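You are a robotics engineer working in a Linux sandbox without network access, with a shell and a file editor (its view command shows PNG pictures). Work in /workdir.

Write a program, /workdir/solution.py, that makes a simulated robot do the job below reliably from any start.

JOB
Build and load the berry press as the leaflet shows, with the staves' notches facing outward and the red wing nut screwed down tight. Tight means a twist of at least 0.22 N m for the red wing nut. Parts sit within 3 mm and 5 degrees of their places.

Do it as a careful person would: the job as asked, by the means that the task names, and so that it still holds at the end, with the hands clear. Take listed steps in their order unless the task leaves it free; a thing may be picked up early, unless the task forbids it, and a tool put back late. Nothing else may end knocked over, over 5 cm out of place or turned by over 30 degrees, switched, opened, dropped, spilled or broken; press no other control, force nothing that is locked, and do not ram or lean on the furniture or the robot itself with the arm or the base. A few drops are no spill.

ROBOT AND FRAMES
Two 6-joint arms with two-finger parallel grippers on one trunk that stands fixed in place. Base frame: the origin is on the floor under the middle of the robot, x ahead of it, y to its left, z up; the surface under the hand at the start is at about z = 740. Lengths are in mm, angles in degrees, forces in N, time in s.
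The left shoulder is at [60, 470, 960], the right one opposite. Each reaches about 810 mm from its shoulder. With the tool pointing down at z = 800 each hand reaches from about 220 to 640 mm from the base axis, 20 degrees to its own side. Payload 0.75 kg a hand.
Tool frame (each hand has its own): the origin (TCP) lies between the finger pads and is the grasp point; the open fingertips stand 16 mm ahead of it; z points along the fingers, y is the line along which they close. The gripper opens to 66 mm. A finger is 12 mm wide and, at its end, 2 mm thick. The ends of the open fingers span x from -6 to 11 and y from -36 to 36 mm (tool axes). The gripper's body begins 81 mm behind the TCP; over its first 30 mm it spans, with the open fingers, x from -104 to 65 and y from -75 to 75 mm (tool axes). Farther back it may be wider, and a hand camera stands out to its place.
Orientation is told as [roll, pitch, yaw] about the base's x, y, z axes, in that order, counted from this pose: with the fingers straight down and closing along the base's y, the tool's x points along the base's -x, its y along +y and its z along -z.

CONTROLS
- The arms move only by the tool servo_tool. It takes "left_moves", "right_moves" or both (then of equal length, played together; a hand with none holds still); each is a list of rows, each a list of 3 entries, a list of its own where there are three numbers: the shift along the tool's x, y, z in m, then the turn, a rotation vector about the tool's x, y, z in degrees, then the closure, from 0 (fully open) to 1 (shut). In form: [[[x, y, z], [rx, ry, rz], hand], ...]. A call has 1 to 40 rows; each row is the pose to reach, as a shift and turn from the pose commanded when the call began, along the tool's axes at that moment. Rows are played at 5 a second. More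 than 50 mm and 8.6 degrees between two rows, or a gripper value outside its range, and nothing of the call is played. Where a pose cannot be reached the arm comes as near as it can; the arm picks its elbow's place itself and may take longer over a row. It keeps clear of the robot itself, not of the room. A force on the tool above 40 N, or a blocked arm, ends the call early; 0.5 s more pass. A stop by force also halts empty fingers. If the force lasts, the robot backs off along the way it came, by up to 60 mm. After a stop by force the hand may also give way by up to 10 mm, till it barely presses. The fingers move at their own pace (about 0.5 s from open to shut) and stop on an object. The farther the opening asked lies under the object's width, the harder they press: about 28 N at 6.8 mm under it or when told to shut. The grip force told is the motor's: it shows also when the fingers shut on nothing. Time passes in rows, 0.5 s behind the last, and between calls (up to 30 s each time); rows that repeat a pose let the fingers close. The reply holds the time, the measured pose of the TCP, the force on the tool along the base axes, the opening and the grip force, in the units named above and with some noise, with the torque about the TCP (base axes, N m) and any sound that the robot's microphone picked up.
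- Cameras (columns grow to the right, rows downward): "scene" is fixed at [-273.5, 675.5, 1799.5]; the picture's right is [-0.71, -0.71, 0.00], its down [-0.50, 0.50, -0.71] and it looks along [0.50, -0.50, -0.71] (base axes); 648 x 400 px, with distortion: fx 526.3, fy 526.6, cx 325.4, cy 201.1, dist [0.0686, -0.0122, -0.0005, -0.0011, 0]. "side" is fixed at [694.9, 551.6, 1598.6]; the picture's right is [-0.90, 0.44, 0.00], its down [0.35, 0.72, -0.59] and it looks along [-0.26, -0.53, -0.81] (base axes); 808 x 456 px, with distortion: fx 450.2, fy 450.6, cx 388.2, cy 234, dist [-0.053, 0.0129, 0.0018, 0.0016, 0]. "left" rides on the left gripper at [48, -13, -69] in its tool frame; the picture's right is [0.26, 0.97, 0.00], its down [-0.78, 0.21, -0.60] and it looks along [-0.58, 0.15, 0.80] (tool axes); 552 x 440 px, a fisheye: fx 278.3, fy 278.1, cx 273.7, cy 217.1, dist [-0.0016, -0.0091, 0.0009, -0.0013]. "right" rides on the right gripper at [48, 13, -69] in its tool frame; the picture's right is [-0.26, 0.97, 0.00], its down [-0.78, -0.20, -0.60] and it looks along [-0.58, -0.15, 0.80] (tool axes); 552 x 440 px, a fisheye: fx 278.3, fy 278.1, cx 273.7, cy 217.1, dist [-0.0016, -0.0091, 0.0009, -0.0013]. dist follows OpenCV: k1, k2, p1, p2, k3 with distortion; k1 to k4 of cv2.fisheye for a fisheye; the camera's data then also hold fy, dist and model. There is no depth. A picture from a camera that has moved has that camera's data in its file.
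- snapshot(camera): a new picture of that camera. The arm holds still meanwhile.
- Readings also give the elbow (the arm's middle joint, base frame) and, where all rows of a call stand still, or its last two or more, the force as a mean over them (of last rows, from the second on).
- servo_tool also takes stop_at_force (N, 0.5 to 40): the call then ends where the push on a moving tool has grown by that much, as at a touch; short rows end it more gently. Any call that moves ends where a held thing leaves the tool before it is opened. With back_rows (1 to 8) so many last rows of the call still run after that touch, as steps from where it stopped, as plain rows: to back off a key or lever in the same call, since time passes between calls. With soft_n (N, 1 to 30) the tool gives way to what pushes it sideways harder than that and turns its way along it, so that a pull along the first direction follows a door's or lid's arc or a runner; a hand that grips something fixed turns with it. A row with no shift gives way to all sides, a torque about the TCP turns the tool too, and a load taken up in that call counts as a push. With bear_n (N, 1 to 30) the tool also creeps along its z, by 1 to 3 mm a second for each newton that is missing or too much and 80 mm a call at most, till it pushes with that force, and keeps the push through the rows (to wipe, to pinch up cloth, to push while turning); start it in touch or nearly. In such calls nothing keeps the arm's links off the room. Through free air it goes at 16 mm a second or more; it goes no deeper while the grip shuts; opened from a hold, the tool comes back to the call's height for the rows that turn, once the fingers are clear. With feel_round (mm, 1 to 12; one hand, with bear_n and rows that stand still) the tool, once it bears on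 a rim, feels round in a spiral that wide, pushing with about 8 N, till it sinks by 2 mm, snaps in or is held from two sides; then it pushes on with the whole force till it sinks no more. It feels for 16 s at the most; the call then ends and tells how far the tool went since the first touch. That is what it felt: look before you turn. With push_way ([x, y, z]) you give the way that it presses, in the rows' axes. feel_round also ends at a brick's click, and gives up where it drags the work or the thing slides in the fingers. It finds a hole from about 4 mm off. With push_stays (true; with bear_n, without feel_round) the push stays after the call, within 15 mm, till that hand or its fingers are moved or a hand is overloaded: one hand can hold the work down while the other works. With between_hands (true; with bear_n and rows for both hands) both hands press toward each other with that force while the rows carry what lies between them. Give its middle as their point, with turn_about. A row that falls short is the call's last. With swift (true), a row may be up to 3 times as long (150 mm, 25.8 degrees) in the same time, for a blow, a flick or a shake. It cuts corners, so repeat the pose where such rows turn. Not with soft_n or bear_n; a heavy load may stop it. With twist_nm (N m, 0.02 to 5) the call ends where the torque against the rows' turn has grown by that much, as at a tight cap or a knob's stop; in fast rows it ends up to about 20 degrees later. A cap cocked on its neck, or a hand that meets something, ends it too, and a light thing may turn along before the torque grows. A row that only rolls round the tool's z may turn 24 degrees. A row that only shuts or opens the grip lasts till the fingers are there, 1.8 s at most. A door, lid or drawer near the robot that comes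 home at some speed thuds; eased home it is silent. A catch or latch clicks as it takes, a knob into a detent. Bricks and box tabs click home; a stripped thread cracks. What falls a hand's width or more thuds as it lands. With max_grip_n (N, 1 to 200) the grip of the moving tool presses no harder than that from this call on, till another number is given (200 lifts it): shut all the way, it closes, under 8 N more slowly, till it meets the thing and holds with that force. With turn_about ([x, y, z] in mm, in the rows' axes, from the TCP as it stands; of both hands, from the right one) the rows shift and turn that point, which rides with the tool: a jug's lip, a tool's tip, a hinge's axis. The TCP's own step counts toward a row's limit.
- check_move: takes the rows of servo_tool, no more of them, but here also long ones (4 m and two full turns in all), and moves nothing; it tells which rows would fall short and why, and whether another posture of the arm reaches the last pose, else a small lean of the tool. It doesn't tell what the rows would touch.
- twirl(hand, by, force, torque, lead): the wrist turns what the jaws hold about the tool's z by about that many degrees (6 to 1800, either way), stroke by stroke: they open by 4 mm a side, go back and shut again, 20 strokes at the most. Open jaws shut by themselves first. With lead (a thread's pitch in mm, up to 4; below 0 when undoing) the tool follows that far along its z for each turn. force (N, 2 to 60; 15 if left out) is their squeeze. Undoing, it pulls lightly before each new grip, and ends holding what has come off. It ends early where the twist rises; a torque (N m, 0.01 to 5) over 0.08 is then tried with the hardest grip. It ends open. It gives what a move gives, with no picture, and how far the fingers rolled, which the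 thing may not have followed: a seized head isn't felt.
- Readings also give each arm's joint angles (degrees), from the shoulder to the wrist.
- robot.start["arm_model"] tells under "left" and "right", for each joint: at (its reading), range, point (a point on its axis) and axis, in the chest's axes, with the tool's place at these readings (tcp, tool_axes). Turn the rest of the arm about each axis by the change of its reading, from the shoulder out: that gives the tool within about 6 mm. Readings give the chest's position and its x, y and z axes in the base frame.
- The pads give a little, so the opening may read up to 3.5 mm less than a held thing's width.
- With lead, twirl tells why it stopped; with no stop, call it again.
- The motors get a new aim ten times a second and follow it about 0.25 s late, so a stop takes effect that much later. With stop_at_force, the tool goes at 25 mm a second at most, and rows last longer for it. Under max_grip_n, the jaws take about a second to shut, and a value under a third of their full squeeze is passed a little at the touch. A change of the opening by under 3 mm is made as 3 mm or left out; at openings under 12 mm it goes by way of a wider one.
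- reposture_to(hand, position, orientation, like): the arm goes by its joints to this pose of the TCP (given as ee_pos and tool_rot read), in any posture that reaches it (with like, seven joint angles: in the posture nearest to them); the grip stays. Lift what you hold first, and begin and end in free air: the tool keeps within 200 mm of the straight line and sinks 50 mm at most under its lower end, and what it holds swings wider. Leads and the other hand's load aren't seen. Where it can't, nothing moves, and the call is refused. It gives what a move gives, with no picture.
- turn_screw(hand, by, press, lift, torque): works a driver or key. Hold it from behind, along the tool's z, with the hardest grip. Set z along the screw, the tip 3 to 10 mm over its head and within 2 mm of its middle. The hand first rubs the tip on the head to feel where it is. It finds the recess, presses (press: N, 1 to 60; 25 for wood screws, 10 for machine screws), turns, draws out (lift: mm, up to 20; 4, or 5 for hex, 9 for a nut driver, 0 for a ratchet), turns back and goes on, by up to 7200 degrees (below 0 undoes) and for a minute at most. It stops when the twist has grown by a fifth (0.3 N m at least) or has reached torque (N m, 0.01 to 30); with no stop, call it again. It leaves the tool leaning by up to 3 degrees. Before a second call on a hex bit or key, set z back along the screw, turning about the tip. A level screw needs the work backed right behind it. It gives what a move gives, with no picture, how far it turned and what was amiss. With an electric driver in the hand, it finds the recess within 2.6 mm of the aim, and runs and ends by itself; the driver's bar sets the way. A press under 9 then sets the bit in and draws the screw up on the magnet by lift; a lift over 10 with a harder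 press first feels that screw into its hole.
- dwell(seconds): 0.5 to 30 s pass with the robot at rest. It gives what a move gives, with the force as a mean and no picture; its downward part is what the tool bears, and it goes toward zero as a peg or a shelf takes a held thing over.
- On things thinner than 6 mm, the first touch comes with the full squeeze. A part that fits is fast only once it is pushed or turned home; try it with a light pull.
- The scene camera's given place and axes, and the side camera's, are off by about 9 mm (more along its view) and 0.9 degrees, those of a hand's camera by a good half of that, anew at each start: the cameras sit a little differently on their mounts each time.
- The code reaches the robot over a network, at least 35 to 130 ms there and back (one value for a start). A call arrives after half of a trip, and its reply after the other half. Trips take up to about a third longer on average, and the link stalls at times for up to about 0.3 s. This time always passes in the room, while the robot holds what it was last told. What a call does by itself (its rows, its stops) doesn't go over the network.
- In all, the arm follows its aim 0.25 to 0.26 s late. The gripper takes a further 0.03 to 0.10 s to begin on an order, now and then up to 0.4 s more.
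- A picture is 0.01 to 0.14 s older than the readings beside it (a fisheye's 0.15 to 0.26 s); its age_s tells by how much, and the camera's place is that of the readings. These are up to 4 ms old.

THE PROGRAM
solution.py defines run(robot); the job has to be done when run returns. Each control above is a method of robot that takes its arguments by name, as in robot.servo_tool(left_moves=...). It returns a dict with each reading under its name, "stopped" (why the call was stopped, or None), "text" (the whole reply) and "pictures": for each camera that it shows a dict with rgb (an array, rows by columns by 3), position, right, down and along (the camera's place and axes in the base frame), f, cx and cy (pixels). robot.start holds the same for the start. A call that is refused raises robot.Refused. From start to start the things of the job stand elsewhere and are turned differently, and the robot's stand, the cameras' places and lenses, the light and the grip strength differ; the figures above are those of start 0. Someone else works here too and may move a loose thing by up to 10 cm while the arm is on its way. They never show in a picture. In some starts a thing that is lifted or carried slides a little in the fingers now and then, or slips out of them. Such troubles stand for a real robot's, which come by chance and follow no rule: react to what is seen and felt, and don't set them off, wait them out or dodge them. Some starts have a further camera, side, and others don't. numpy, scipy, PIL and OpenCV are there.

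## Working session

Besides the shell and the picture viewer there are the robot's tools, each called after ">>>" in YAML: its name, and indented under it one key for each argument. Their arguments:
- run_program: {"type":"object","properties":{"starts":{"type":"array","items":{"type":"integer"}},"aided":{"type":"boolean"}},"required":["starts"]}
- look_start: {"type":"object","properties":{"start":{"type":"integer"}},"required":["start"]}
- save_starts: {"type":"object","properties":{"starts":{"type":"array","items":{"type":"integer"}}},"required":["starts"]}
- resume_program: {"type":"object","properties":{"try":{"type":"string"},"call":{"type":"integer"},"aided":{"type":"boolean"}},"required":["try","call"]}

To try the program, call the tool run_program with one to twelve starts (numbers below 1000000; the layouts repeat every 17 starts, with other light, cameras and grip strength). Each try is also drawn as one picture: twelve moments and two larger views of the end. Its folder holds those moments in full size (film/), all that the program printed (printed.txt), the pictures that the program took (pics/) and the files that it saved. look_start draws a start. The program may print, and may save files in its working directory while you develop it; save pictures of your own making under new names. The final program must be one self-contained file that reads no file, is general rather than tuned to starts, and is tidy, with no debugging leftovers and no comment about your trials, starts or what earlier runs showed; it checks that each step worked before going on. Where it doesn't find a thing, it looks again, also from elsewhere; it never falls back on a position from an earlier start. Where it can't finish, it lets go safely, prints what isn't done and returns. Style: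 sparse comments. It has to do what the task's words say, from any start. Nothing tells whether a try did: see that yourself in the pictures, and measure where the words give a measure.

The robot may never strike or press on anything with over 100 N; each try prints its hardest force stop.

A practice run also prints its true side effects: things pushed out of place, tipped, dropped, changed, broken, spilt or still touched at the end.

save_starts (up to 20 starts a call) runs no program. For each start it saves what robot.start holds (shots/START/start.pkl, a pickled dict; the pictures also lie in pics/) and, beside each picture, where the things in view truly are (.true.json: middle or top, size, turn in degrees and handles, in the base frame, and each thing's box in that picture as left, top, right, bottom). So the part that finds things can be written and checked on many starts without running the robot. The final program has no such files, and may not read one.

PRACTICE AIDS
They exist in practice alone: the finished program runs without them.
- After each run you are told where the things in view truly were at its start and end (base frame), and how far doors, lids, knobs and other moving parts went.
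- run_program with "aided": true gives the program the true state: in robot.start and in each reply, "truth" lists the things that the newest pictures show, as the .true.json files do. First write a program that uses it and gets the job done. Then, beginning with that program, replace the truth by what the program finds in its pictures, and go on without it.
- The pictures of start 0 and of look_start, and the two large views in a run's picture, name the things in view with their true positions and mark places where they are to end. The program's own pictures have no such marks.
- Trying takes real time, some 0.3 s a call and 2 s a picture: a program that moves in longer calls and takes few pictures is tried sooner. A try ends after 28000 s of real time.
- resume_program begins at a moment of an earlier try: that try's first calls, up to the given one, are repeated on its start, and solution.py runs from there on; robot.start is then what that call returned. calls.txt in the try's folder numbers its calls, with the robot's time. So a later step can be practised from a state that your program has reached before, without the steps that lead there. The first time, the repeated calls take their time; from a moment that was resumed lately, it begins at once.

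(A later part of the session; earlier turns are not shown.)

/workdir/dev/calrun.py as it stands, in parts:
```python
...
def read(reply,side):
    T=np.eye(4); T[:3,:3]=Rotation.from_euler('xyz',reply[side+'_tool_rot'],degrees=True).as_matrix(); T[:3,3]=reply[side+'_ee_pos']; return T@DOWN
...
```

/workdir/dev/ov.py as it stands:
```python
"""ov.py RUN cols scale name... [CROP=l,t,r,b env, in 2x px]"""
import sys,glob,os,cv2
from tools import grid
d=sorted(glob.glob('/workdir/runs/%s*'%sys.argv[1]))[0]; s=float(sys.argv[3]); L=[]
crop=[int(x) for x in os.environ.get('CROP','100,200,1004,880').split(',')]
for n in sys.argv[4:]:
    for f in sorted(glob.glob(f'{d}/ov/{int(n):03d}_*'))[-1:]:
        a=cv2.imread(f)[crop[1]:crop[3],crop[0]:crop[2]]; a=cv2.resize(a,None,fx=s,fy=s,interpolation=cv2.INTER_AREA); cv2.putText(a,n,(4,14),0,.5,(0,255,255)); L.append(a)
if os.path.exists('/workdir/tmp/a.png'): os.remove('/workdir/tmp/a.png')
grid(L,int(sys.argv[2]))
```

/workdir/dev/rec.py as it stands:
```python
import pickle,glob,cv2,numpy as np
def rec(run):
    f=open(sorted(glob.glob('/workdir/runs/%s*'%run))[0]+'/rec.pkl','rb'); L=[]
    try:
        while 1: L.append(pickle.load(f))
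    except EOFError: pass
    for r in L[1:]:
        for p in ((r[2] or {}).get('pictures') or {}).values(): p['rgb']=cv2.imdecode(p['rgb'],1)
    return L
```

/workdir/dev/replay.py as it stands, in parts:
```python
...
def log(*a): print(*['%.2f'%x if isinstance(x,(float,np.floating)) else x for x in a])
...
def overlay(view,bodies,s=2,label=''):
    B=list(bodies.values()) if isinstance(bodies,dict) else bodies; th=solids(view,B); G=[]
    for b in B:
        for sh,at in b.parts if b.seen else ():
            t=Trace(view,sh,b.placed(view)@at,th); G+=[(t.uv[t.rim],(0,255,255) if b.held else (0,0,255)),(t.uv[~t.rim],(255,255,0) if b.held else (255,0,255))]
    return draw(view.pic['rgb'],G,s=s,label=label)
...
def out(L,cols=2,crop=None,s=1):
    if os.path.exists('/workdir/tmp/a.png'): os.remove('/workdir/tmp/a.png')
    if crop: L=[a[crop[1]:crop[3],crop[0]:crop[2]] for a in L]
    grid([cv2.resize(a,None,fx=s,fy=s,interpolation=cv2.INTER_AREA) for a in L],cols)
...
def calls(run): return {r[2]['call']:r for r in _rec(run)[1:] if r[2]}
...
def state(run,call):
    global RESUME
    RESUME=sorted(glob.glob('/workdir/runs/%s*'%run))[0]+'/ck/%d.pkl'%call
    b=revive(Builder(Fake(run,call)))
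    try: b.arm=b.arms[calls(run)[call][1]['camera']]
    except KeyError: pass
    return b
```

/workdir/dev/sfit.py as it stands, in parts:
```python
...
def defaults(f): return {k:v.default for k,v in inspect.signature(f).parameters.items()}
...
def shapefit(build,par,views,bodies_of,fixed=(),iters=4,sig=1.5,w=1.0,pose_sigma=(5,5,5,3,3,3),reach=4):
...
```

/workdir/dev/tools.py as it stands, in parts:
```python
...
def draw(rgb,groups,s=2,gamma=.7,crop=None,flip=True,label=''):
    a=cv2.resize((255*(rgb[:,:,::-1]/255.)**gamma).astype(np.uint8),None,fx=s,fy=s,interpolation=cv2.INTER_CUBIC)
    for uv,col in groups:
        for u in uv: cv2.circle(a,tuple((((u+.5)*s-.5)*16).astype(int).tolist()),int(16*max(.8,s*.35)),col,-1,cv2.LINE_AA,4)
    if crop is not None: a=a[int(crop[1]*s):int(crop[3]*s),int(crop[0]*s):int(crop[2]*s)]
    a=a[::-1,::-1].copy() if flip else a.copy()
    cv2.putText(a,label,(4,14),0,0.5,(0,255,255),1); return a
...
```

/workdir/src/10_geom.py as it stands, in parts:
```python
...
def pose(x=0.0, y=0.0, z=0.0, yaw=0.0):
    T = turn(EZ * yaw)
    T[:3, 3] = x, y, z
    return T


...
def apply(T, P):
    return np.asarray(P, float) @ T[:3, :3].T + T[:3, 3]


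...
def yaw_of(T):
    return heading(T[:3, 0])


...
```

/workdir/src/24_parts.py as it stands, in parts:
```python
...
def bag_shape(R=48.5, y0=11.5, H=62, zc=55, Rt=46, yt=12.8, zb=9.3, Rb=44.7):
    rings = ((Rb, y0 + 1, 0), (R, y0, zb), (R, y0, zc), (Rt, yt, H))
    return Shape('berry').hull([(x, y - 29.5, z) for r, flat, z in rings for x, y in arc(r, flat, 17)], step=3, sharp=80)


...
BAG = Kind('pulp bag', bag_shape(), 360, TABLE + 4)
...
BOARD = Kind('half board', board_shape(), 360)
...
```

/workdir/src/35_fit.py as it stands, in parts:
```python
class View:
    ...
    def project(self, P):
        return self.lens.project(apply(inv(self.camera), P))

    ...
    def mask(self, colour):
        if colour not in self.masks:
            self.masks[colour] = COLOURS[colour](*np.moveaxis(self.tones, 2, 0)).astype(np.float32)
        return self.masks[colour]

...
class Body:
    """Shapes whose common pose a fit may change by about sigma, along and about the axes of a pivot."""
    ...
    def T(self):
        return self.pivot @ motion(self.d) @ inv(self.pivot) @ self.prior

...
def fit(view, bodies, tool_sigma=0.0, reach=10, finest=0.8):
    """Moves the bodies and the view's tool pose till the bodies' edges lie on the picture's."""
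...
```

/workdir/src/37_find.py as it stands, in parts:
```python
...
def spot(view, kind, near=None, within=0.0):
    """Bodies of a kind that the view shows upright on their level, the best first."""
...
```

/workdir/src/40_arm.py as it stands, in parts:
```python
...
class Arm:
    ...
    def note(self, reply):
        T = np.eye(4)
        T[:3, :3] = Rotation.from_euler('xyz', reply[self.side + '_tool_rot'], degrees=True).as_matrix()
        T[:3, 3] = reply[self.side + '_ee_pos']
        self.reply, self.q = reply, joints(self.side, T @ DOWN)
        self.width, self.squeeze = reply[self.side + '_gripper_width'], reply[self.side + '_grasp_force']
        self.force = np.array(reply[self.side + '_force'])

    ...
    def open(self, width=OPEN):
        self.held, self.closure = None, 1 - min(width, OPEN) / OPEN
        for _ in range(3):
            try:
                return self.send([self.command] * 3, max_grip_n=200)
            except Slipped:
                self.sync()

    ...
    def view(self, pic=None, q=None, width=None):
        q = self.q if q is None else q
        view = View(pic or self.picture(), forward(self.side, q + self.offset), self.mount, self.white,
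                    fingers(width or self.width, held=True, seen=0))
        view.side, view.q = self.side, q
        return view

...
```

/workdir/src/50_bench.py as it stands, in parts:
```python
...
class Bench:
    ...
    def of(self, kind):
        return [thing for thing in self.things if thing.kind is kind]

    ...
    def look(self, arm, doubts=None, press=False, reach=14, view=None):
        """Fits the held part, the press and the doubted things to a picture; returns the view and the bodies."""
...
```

```bash
cd /workdir/dev && cat sfit.py | head -40; CROP=200,330,900,880 python3 ov.py 018_start0 2 0.72 82 89 125 131; python3 cl.py 018_start0 83 88 | cut -c1-150
```

```text
import inspect
def defaults(f): return {k:v.default for k,v in inspect.signature(f).parameters.items()}
def asparts(S): return [(S,np.eye(4))] if isinstance(S,Shape) else S
def shapefit(build,par,views,bodies_of,fixed=(),iters=4,sig=1.5,w=1.0,pose_sigma=(5,5,5,3,3,3),reach=4):
    names=[k for k in par if k not in fixed]; par=dict(par); p0=dict(par)
    for it in range(iters):
        S=asparts(build(**par)); H=np.eye(len(names))/sig**2; g=np.array([(p0[n]-par[n])/sig**2 for n in names])
        alts=[asparts(build(**{**par,n:par[n]+.01})) for n in names]; sc=[]
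        for v,Ts in zip(views,bodies_of):
            Bs=[Body(S,T) for T in Ts]
            fit(v,Bs,pose_sigma,reach=reach); things=solids(v,Bs)
            Js,rs,ws=[],[],[]
            for b in Bs:
              for ip,(sh,at) in enumerate(S):
                T=b.T@at; eye=apply(inv(T),v.camera[:3,3]); E=sh.outline(eye)
                t=Trace(v,sh,T,things)
                if len(t.P)<3: continue
                t.search(v,4); r,tot,grad=t.pull(v,t.P,w); tr=t.weight*tot/(tot+.08)*np.minimum(1,.25+tot)/4
                P=apply(inv(T),t.P); Tn=E[cKDTree(E[:,:3]).query(P)[1],3:6]
                cols=[]
                for A in alts:
                    E2=A[ip][0].outline(eye); d,i=cKDTree(E2[:,:3]).query(P)
                    D=E2[i,:3]-P; D-=Tn*(D*Tn).sum(1)[:,None]; D[np.linalg.norm(D,axis=1)>.05]=0
                    cols.append(((D@T[:3,:3].T)*grad).sum(1)/.01)
                Js.append(np.c_[np.array(cols).T,grad,np.radians(np.cross(t.P-v.tool[:3,3],grad))]); rs.append(r); ws.append(tr)
            J,r,tr=np.vstack(Js),np.concatenate(rs),np.concatenate(ws); k=len(names)
            A=J.T@(J*tr[:,None]); A[k:,k:]+=np.diag(np.maximum(np.broadcast_to(pose_sigma,6),1e-3)**-2.); y=J.T@(tr*r)
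            K=A[:k,k:]@np.linalg.inv(A[k:,k:]); H+=A[:k,:k]-K@A[k:,:k]; g+=y[:k]-K@y[k:]; sc.append(np.mean([b.score for b in Bs]))
        d=np.linalg.solve(H,g)
        for n,x in zip(names,d): par[n]+=x
    sd=np.sqrt(np.diag(np.linalg.inv(H)))
    print('scores',np.round(sc,2)); print(', '.join(f'{n}={par[n]:.1f}({s:.1f})' for n,s in zip(names,sd)))
    return par
83 138 r servo 5 rows to -5 -2 14 | 1 -0 0 | 1.00  -> 362.0 41.6 836.8 | -0 16 -86 F -4 -6 4 T -0.03 -0.03 0.09 w 34.6 16.1 
84 139 r servo 2 rows to -2 -0 3 | 0 -0 -0 | 1.00  -> 362.2 41.4 835.2 | -0 16 -85 F -3 -7 7 T -0.10 0.06 0.17 w 34.6 15.7 
85 140 r servo 1 rows to 3 2 -9 | -0 0 -1 | 1.00  -> 362.2 41.4 835.1 | -0 16 -85 F -2 -3 1 T 0.20 -0.24 0.00 w 34.6 15.9 
86 141 r servo 3 rows to 0 0 0 | 0 0 0 | 0.32 {'max_grip_n': 200} -> 362.1 41.5 835.2 | -0 16 -85 F -3 -1 0 T 0.00 -0.11 -0.01 w 44.6 0.1 
87 143 r servo 6 rows to -1 -0 -50 | -0 0 -0 | 0.32  -> 363.8 28.0 875.5 | -1 16 -85 F 11 16 -3 T 0.28 -0.10 -0.04 w 44.6 0.0 
88 145 r servo 3 rows to 0 0 0 | 0 0 0 | 0.00 {'max_grip_n': 200} -> 363.7 27.3 875.3 | -1 16 -85 F 0 0 0 T -0.15 -0.01 0.04 w 65.5 0.1 
```

View /workdir/tmp/a.png

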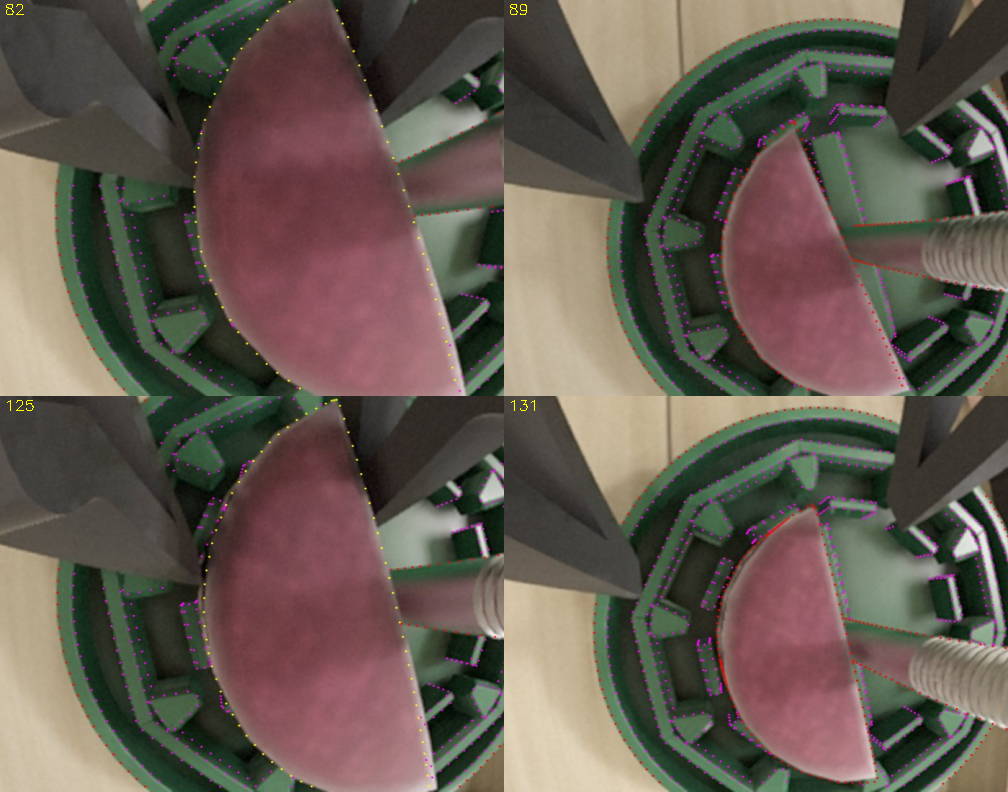

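```bash
cd /workdir/dev && cat > b3.py <<'E'
from replay import *
import replay
exec(open('sfit.py').read())
replay.log=lambda *a:0
V,Ts=[],[]
for run,cs in (('018_start0',(89,131,168,192)),('018_start13',(77,122)),('017_start5',(56,96)),('018_start12',(77,103))):
    for c in cs:
        b=state(run,c); arm=b.arm; bags=[t for t in b.of(BAG) if t.seat]
        v,B=b.look(arm,{t:(3,3,3,1,1,5) for t in bags},True,12)
        V.append(v); Ts.append([pose(*B[t].T[:2,3],790,yaw_of(B[t].T)) for t in bags][-1:])
    calls.cache_clear()
par=shapefit(bag_shape,defaults(bag_shape),V,Ts,iters=5,sig=2.5,pose_sigma=(2,2,.01,.01,.01,.5),reach=5)
S=bag_shape(**par); L=[]
for i in (1,3,5,6):
    v=V[i]; B=[Body(S,Ts[i][0],(2,2,0,0,0,2))]; fit(v,B,reach=5); u=v.project(apply(B[0].T,[0,0,40])); u=(v.lens.size-u)*3
    a=overlay(v,B,3); x,y=np.clip(u-230,0,np.array(a.shape[1::-1])-460).astype(int); L.append(a[y:y+460,x:x+460])
out(L,2)
E
python3 b3.py
```

```text
scores [0.8 0.7 0.5 0.7 0.5 0.8 0.7 0.5 0.7 0.6]
R=47.7(0.4), y0=10.7(0.4), H=59.1(0.9), zc=52.0(1.0), Rt=45.4(0.5), yt=12.1(0.4), zb=10.1(1.8), Rb=44.4(1.2)
```

View /workdir/tmp/a.png

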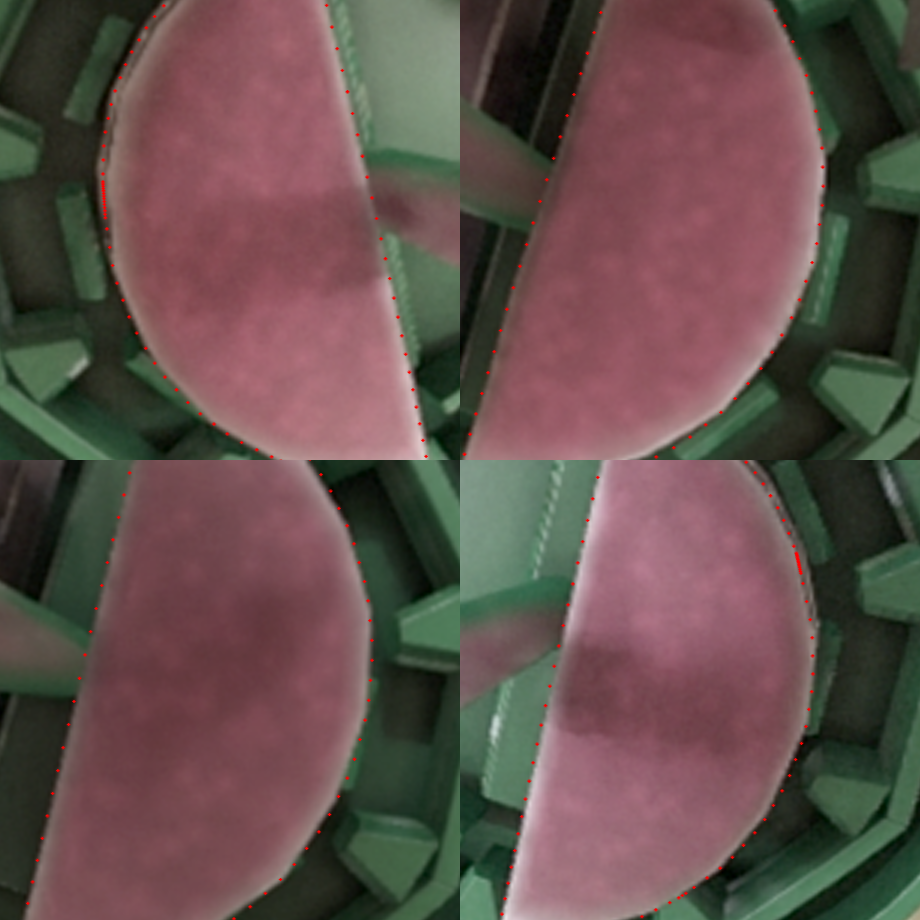

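```bash
cd /workdir && W=130 ./lg 018_start12 | awk -F'[][ ]' '$2>=322 && $2<=372' | grep -v 'arrived\|settled' | head -14; cd dev; python3 cl.py 018_start12 327 333 | cut -c1-160; cat > pv.py <<'E'
"""pv.py RUN cols scale calls... raw pictures"""
from replay import *
run=sys.argv[1]; L=[draw(list(calls(run)[int(c)][2]['pictures'].values())[0]['rgb'],[],s=1,label=c) for c in sys.argv[4:]]
out(L,int(sys.argv[2]),s=float(sys.argv[3]))
E
grep -n snapshot ../runs/018_start12/calls.txt | awk -F'[: ]' '$2>=333 && $2<=345{printf $2" "}'; python3 pv.py 018_start12 2 0.9 335 337
```

```text
[323 480] sight stave score 0.69 merit 0.28 [0.3 1 0 1.1 -0.5 -0.4] [-0.7 -1.8 0.9 0 -0.2 -0.1]
[327 486] gripped 7.40 8.60 25.30 [-0.4 0.8 0.7 0.3 0.6 0]
[329 490] STOPPED stopped in row 3 (left hand): the held thing left the tool; the commanded pose is now the measured one
[329 490] RECOVER stave held dropped [530.2 239.4 942.4] 0.00
[333 497] LOST stave [523.8 244.1 748]
[335 499] found stave [413.3 17.4 748 0 0 -113.4] 0.33
[335 499] plan stave 2 cost 1.8 21 [32, 31, 34, 17, 23, 23, 31, 0]
[335 499] move left 9 lean 0 [522.4 284.3 748] [342.7 23.5 790] True
[337 503] sight stave score 0.63 merit 0.15 [0.5 1.5 0 1 -0.4 -0.6] [-0.1 -1.7 0.8 -0.1 -0.4 0]
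[341 510] gripped 7.40 8.60 24.70 [-0.3 1.1 -1.1 0.2 0.3 0]
[344 516] grip 0.70 [-1.4 0.1 2 0.3 0.7 0.7]
[344 516] aim press 0.64 [0.7 -0.8 0.2 0 0 0.1] [0.4 0.4 0.4 0.2 0.2 0.2]
[350 523] grip 0.68 [0.4 -0.1 1.5 -0.1 0 -0.2]
[350 523] aim press 0.65 [-0.2 0.1 0 0 0 0] [0.5 0.4 0.5 0.2 0.2 0.2]
327 486 l servo 3 rows to 0 0 0 | 0 0 0 | 1.00 {'max_grip_n': 200} -> 524.1 244.4 843.0 | -3 4 -83 F -4 2 0 T -0.11 -0.20 0.04 w 7.4 25.3 
328 488 l servo 5 rows to 1 0 -29 | -1 -0 -0 | 1.00  -> 523.6 245.1 860.1 | -4 4 -83 F 2 -0 -6 T -0.11 -0.25 0.00 w 7.4 25.3 
329 490 l servo 20 rows to -187 -215 -40 | -2 -1 -71 | 1.00  -> 522.1 245.9 941.4 | -4 4 -82 F 8 -3 4 T 0.09 0.22 0.06 w 0.0 19.6 stopped in row 3 (left hand): 
330 490 l repos   -> 522.2 245.8 941.4 | -4 4 -82 F -7 4 -3 T -0.13 -0.21 -0.01 w 0.0 19.9 
331 493 l servo 8 rows to 2 -2 -39 | -1 -1 -0 | 1.00  -> 523.2 245.4 971.6 | -4 4 -82 F -2 1 -6 T -0.14 -0.22 -0.01 w 0.0 19.9 
332 494 l servo 5 rows to 2 -1 -26 | 1 1 -0 | 1.00  -> 521.8 245.8 1010.5 | -4 4 -82 F -17 8 -6 T -0.18 -0.24 0.03 w 0.0 19.5 
333 497 l servo 3 rows to 0 0 0 | 0 0 0 | 0.00 {'max_grip_n': 200} -> 520.9 246.2 1010.5 | -4 4 -82 F 2 -1 1 T 0.11 0.21 -0.01 w 65.6 0.1 
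335 337 344 
```

View /workdir/tmp/a.png

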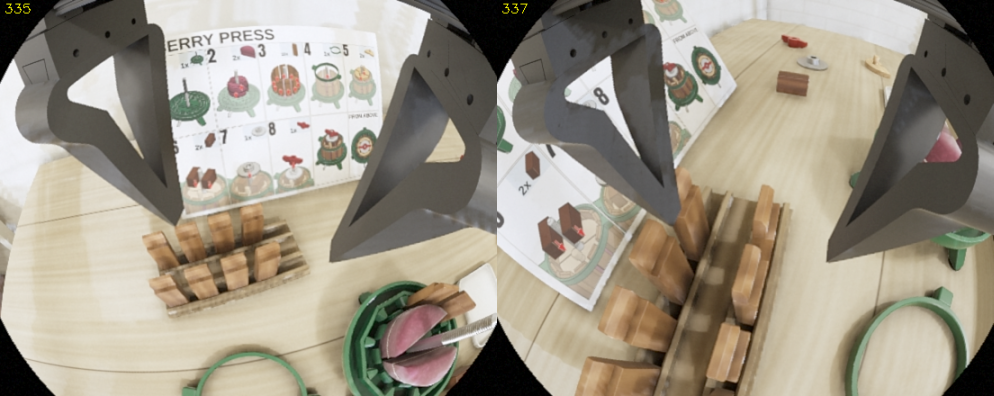

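```bash
cd /workdir/dev && cat > sv.py <<'E'
from replay import *
import replay
def survey_views(run):
    """builder after the survey and its views"""
    d=sorted(glob.glob('/workdir/runs/%s*'%run))[0]; last=[int(l[1:].split()[0]) for l in open(d+'/log.txt') if 'MARK survey' in l][0]
    b=state(run,last); V=[]; q={}
    for c in range(1,last+1):
        name,kw,o=calls(run)[c]
        if name=='snapshot': V.append(b.arms[kw['camera']].view(o['pictures'][kw['camera']],q[kw['camera']],66))
        else:
            for s,a in b.arms.items(): a.note(o); q[s]=a.q
    calls.cache_clear(); return b,V
if __name__=='__main__':
    L=[]
    for run in sys.argv[1:]:
        b,V=survey_views(run)
        for i,v in enumerate(V):
            f=spot(v,BOARD)
            if f: print(run,i,v.side,[(x.T[:2,3].round().tolist(),round(yaw_of(x.T)),round(x.score,2),round(x.merit,2)) for x in f[:4]])
        for i in (6,7):
            v=V[i]; L+=[draw(v.pic['rgb'],[],s=1,label=run+' %d'%i),cv2.cvtColor((v.mask('beech')[::-1,::-1]*255).astype(np.uint8),cv2.COLOR_GRAY2BGR)]
    out(L,4,s=.5)
E
python3 sv.py 018_start11 018_start14 | sed 's/np.float64//g; s/\.0[],]/ /g' | cut -c1-170
```

```text
018_start11 2 left [([551  407 , 19, (0.44), (0.11)), ([529  433 , 148, (0.4), (0.11)), ([204  385 , -90, (0.35), (0.07)), ([203  370 , 90, (0.34), (0.07))]
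018_start11 3 left [([204  -140 , -89, (0.35), (0.09)), ([203  -52 , -90, (0.38), (0.09)), ([204  -35 , 66, (0.32), (0.07)), ([216  -32 , -41, (0.29), (0.07))]
018_start11 4 left [([560  322 , 130, (0.38), (0.13)), ([575  318 , -130, (0.33), (0.09)), ([554  309 , 14, (0.25), (0.05))]
018_start11 5 left [([521  452 , 100, (0.42), (0.12)), ([522  448 , -77, (0.41), (0.12)), ([544  389 , 148, (0.36), (0.08))]
018_start11 6 right [([321  -262 , -70, (0.62), (0.28)), ([336  -380 , -1, (0.44), (0.11)), ([330  -280 , -102, (0.33), (0.1)), ([328  -277 , 94, (0.34), (0.09))]
018_start11 7 right [([326  -265 , -66, (0.5), (0.11)), ([330  -275 , -90, (0.42), (0.1)), ([343  -380 , -15, (0.49), (0.08)), ([330  -266 , 64, (0.38), (0.07))]
018_start11 8 right [([321  -260 , -70, (0.71), (0.38)), ([339  -379 , -8, (0.58), (0.18)), ([326  -279 , -107, (0.34), (0.12)), ([313  -249 , -40, (0.37), (0.11))]
018_start11 9 right [([741  -183 , 176, (0.22), (0.04)), ([736  -183 , 15, (0.19), (0.03)), ([753  -186 , -33, (0.14), (0.02))]
018_start11 12 left [([557  374 , -53, (0.39), (0.12)), ([550  421 , 102, (0.38), (0.11)), ([555  362 , -95, (0.3), (0.08)), ([673  355 , -78, (0.24), (0.07))]
018_start11 13 left [([545  465 , 103, (0.38), (0.11)), ([521  472 , 67, (0.33), (0.08)), ([549  429 , -120, (0.35), (0.08)), ([548  428 , -121, (0.34), (0.08))]
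018_start11 14 left [([527  443 , 147, (0.34), (0.11)), ([202  41 , -90, (0.36), (0.1)), ([202  40 , -90, (0.36), (0.1)), ([516  458 , 108, (0.29), (0.09))]
018_start11 15 left [([326  -261 , -69, (0.7), (0.39)), ([310  -246 , -18, (0.45), (0.15)), ([316  -245 , 120, (0.32), (0.12)), ([545  321 , 119, (0.38), (0.11))]
018_start11 16 left [([329  -258 , -70, (0.7), (0.37)), ([320  -246 , -37, (0.65), (0.28)), ([324  -236 , 109, (0.36), (0.14))]
018_start11 17 left [([575  318 , -76, (0.42), (0.1)), ([650  348 , -77, (0.32), (0.07)), ([641  349 , 66, (0.28), (0.06)), ([560  340 , -29, (0.46), (0.06))]
018_start11 18 left [([520  462 , 73, (0.34), (0.1)), ([552  394 , 123, (0.31), (0.1)), ([589  379 , 163, (0.31), (0.09)), ([210  519 , 91, (0.29), (0.06))]
018_start11 19 left [([204  419 , 91, (0.3), (0.06)), ([205  445 , -95, (0.25), (0.05)), ([209  445 , 139, (0.23), (0.04))]
018_start11 21 right [([329  -268 , -81, (0.41), (0.12)), ([328  -285 , -109, (0.44), (0.1)), ([314  -249 , -37, (0.59), (0.08))]
018_start11 22 right [([323  -260 , -70, (0.69), (0.25)), ([332  -272 , -91, (0.38), (0.14)), ([327  -382 , 26, (0.39), (0.1)), ([348  -380 , -9, (0.42), (0.09))]
018_start11 23 right [([323  -259 , -70, (0.63), (0.34)), ([323  -271 , -97, (0.39), (0.14)), ([312  -234 , 114, (0.31), (0.09))]
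018_start11 26 right [([341  -379 , -9, (0.58), (0.11)), ([325  -382 , 26, (0.39), (0.08)), ([362  -398 , -73, (0.31), (0.06))]
018_start11 27 right [([320  -259 , -70, (0.7), (0.38)), ([339  -378 , -9, (0.6), (0.17)), ([313  -248 , -40, (0.39), (0.12)), ([325  -281 , -110, (0.32), (0.11))]
018_start14 0 left [([219  490 , -89, (0.26), (0.05)), ([218  502 , 91, (0.21), (0.04)), ([216  478 , -116, (0.22), (0.03))]
018_start14 1 left [([218  430 , 90, (0.26), (0.06)), ([218  405 , -90, (0.24), (0.04)), ([218  85 , -113, (0.2), (0.03)), ([218  48 , -69, (0.21), (0.03))]
018_start14 2 left [([217  325 , -76, (0.2), (0.02)), ([205  374 , 90, (0.16), (0.02)), ([219  391 , -111, (0.17), (0.02))]
018_start14 3 left [([405  -287 , -160, (0.69), (0.31)), ([407  -285 , 47, (0.45), (0.13)), ([426  -298 , 97, (0.33), (0.11)), ([203  -43 , -20, (0.18), (0.03))]
018_start14 4 left [([513  290 , 98, (0.43), (0.15)), ([496  444 , -111, (0.33), (0.13)), ([521  275 , 136, (0.37), (0.11)), ([503  403 , -75, (0.34), (0.09))]
018_start14 5 left [([529  446 , -7, (0.37), (0.1)), ([521  431 , 71, (0.32), (0.05)), ([552  427 , -73, (0.32), (0.05))]
018_start14 6 right [([402  -289 , -160, (0.7), (0.24)), ([400  -302 , -38, (0.46), (0.13)), ([384  -290 , 160, (0.43), (0.11)), ([281  -349 , 79, (0.44), (0.1))]
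018_start14 7 right [([402  -287 , -160, (0.72), (0.37)), ([420  -280 , -126, (0.39), (0.16)), ([401  -290 , -4, (0.34), (0.09)), ([217  -281 , 90, (0.28), (0.06))]
018_start14 8 right [([399  -286 , -160, (0.63), (0.37)), ([410  -277 , -129, (0.35), (0.14)), ([398  -288 , 4, (0.34), (0.09)), ([279  -349 , 87, (0.46), (0.07))]
018_start14 9 right [([405  -282 , -161, (0.72), (0.21)), ([414  -290 , 77, (0.49), (0.11)), ([421  -262 , -104, (0.3), (0.07)), ([217  91 , 90, (0.27), (0.07))]
018_start14 12 left [([506  431 , -55, (0.33), (0.07)), ([502  395 , -92, (0.36), (0.07)), ([494  425 , 82, (0.33), (0.05))]
018_start14 13 left [([593  413 , 98, (0.28), (0.11)), ([516  421 , 98, (0.3), (0.09)), ([502  413 , 125, (0.32), (0.08)), ([578  395 , -172, (0.29), (0.07))]
018_start14 14 left [([200  57 , 116, (0.22), (0.04)), ([218  -71 , -118, (0.25), (0.04)), ([204  87 , 51, (0.2), (0.03)), ([215  45 , -54, (0.23), (0.03))]
018_start14 15 left [([215  -62 , 91, (0.22), (0.04)), ([221  -29 , -73, (0.19), (0.02)), ([217  -57 , -105, (0.17), (0.02))]
018_start14 16 left [([406  -284 , -159, (0.68), (0.43)), ([416  -287 , 70, (0.43), (0.19)), ([406  -271 , -7, (0.31), (0.12))]
018_start14 17 left [([597  331 , -82, (0.25), (0.09)), ([607  315 , 50, (0.27), (0.08)), ([594  256 , 115, (0.25), (0.04))]
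018_start14 18 left [([219  441 , 89, (0.25), (0.05)), ([216  353 , -90, (0.22), (0.03)), ([213  410 , -129, (0.16), (0.02))]
018_start14 19 left [([215  478 , 95, (0.22), (0.03)), ([217  478 , -105, (0.21), (0.03)), ([215  418 , -58, (0.17), (0.02))]
018_start14 21 right [([403  -288 , -160, (0.65), (0.26)), ([387  -289 , 164, (0.47), (0.14)), ([418  -282 , -132, (0.32), (0.12))]
018_start14 22 right [([402  -286 , -160, (0.65), (0.31)), ([390  -290 , 24, (0.28), (0.06)), ([218  -126 , 90, (0.24), (0.06)), ([400  -294 , -25, (0.29), (0.06))]
018_start14 23 right [([398  -283 , -160, (0.7), (0.45)), ([408  -273 , -129, (0.42), (0.17)), ([404  -272 , 41, (0.29), (0.09)), ([212  97 , 90, (0.25), (0.05))]
018_start14 26 right [([399  -290 , -173, (0.58), (0.13)), ([415  -283 , -135, (0.48), (0.11)), ([384  -285 , 138, (0.55), (0.09)), ([217  -274 , 90, (0.21), (0.05))]
018_start14 27 right [([400  -287 , -160, (0.73), (0.42)), ([413  -276 , -123, (0.43), (0.15)), ([398  -288 , 3, (0.35), (0.11)), ([279  -351 , 91, (0.52), (0.07))]
```

View /workdir/tmp/a.png

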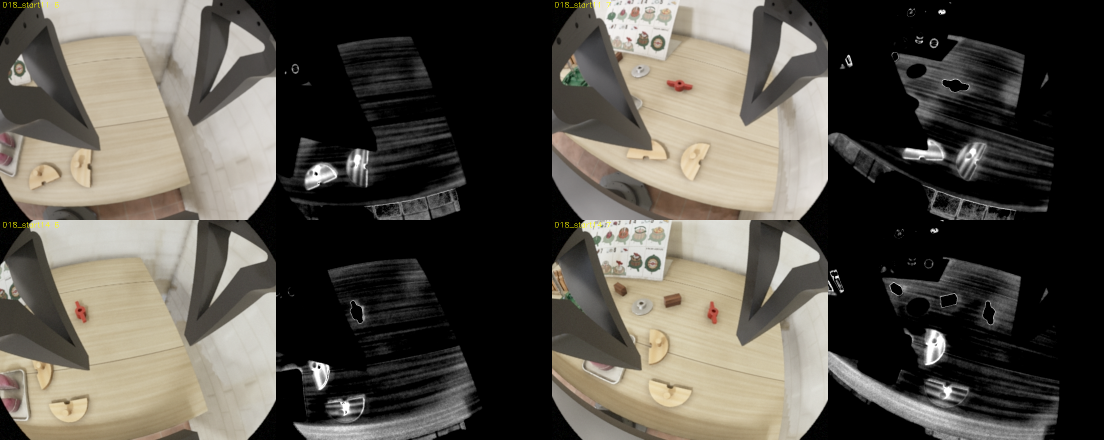

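```bash
cd /workdir && wc -l src/*.py && cat src/70_job.py
```

```text
   88 src/10_geom.py
   36 src/15_kin.py
  137 src/18_shape.py
   38 src/20_shapes.py
   27 src/22_base.py
   73 src/24_parts.py
   48 src/30_view.py
   26 src/32_colours.py
  160 src/35_fit.py
  105 src/37_find.py
   43 src/38_calib.py
  174 src/40_arm.py
  144 src/45_plan.py
  195 src/50_bench.py
  128 src/55_planner.py
  174 src/60_hands.py
  151 src/70_job.py
 1747 total


# ---------------------------------------------------------------- the job

PITCH = 3.0


class Builder(Handler):
    def draw_base(self):
        for _ in range(8):
            side, shift, hindrances = self.better_place()
            log('base at', offset(self.base), 'awkward', self.awkwardness(self.base[:3, 3]), 'shift', side, shift)  #D
            if shift is None:
                return
            if hindrances:
                self.carry(self.clearing(hindrances[0], shift), hindrances[0].kind)
                continue
            arm, T = self.arms[side], self.rim_grasp(side, shift)
            self.travel(arm, T @ pose(z=-60))
            if not self.check_base(arm):
                continue
            arm.open(15)
            arm.move(T @ pose(z=-24))
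            arm.settle(T @ pose(z=-20), within=1)
            arm.move(T, CREEP)
            arm.close(200)
            log('rim', change(T, arm.tool))  #D
            self.drag(arm, shift)
            arm.open(13)
            arm.sag = SAG
            arm.move(arm.tool @ pose(z=-70))
            arm.open()
            self.place_base(arm)

    def drag(self, arm, shift):
        """Draws the base by its rim, keeping the fingers from climbing out."""
        start, moved = arm.tool, np.zeros(3)
        aim = shifted(start, -10 * EZ)
        for _ in range(20):
            if norm(shift - moved) < 5 or arm.width < 2:
                break
            last, aim = aim, shifted(aim, (shift - moved) * min(1, 20 / norm(shift - moved)))
            arm.sag = SAG
            try:
                arm.follow(arm.line(aim, last), (3, 2), rest=0)
                aim = shifted(aim, np.clip(0.5 * (arm.force[2] - 1), -5, 5) * EZ)
            except Slipped:
                aim = shifted(start, change(start, arm.tool)[:3] * [1, 1, 0] - 8 * EZ)
            moved = change(start, arm.tool)[:3] * [1, 1, 0]
            log('drag', change(start, arm.tool), change(arm.tool, aim)[:3], arm.width, arm.force)  #D
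        arm.sag = SAG
        arm.follow([joints(arm.side, shifted(start, moved))], CREEP)

    def place_base(self, arm):
        view = arm.view()
        found = sight_base(view, (1, 1, 3, 0.5, 0.5, 0.3))
        if found:
            body = Body(PRESS, found[1], (8, 8, 0, 0, 0, 3))
            fit(view, [body], (1, 1, 3, 0.5, 0.5, 0.3))
            show(view, {'press': body})  #D
            self.base = body.T
            arm.adopt(view)

    def check_base(self, arm):
        view, bodies = self.look(arm, press=True, reach=20)
        arm.adopt(view)
        return bodies['press'].score > 0.5

    def screw(self, arm, grasp, goal, seat):
        nut = arm.held
        goal = goal @ pose(yaw=wrap(joints(arm.side, goal @ inv(arm.grip))[5] + 155, 360))
        T = self.present(arm, goal, seat)
        self.sink(arm, T, -4)
        self.look(arm, {}, True)
        for k in range(2):
            arm.roll(155, 12)
            log('started', arm.miss(T, np.zeros(3)), arm.force, arm.reply[arm.side + '_wrist_torque'])  #D
        self.look(arm, {}, True)
        nut.T, nut.seat = arm.tool @ arm.grip, seat
        for k in range(40):
            arm.ease()
            arm.open(48)
            arm.move(shifted(arm.tool, 26 * EZ), (10, 3), rest=0)
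            arm.roll(-180, 23)
            nut.T = pose(*self.base[:2, 3], nut.T[2, 3], yaw_of(nut.T))
            view, bodies = self.look(arm, {nut: (0.5, 0.5, 3, 1, 1, 6)}, True, 12)
            arm.adopt(view)
            nut.T = bodies[nut].T
            log('nut %.2f' % bodies[nut].score, offset(inv(self.base) @ nut.T), bodies[nut].d)  #D
            goal = min((pose(*self.base[:2, 3], nut.T[2, 3], yaw_of(nut.T) + a) @ grasp.T for a in (0, 180)), key=lambda T: gap(T, arm.tool)[1])
            arm.move(goal, GENTLE)
            arm.settle(goal, within=2)
            arm.close(200)
            start, tight = arm.tool, False
            try:
                arm.roll(180, 8 if nut.T[2, 3] < 927 else 20, twist_nm=0.3)
            except Slipped:
                tight = True
            turned = wrap(yaw_of(start) - yaw_of(arm.tool) - 150) + 150
            log('stroke', turned, arm.width, change(start, arm.tool)[:3], arm.force, arm.reply[arm.side + '_wrist_torque'])  #D
            nut.T = shifted(nut.T @ pose(yaw=-turned), -PITCH * turned / 360 * EZ)
            if tight:
                break
        self.release(arm, 48)
        self.inspect(arm, nut)

    def carry(self, move, kind):
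        if not move:
            raise Unfinished('no way was found to move the ' + kind.name)
        thing, arm, grasp, T, goal, seat = move
        log('move', arm.side, GRASPS[kind].index(grasp), 'lean %.0f' % lean_of(T @ grasp.T @ DOWN), T[:3, 3], goal[:3, 3], bool(seat))  #D
        for _ in range(4):
            try:
                if arm.held or self.pick(thing, arm, grasp, T):
                    (self.screw if seat and kind is NUT else self.put)(arm, grasp, goal, seat)
                return
            except Slipped:
                self.recover(arm, thing)
                if not arm.held:
                    return
        raise Unfinished('the way with the ' + kind.name + ' is blocked')

    def fill(self, seat, done):
        tries = 0
        for _ in range(14):
            there = [t for t in self.things if t.seat is seat]
            tries += bool(there)
            if there and (not there[0].amiss or tries > 3):
                return
            self.carry(self.plan(there or [t for t in self.of(seat.kind) if t.seat not in done], seat), seat.kind)
        raise Unfinished('the ' + seat.kind.name + ' would not go into its place')

    def build(self):
        for step in (self.survey, self.draw_base):
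            if step.__name__ in self.__dict__.setdefault('passed', []): continue  #D
            step()
            self.passed.append(step.__name__); mark(self, step.__name__)  #D
        for kind, seats in SEATS.items():
            seats = sorted(seats, key=lambda s: -norm((self.base @ s.at)[:3, 3] - SHOULDER['left']))
            for k, seat in enumerate(seats):
                self.fill(seat, seats[:k])
                mark(self, kind.name + str(k))  #D


def run(robot):
    builder = Builder(robot)
    builder = revive(builder)  #D
    try:
        builder.build()
    except Unfinished as reason:
        print('Not finished:', reason)
```

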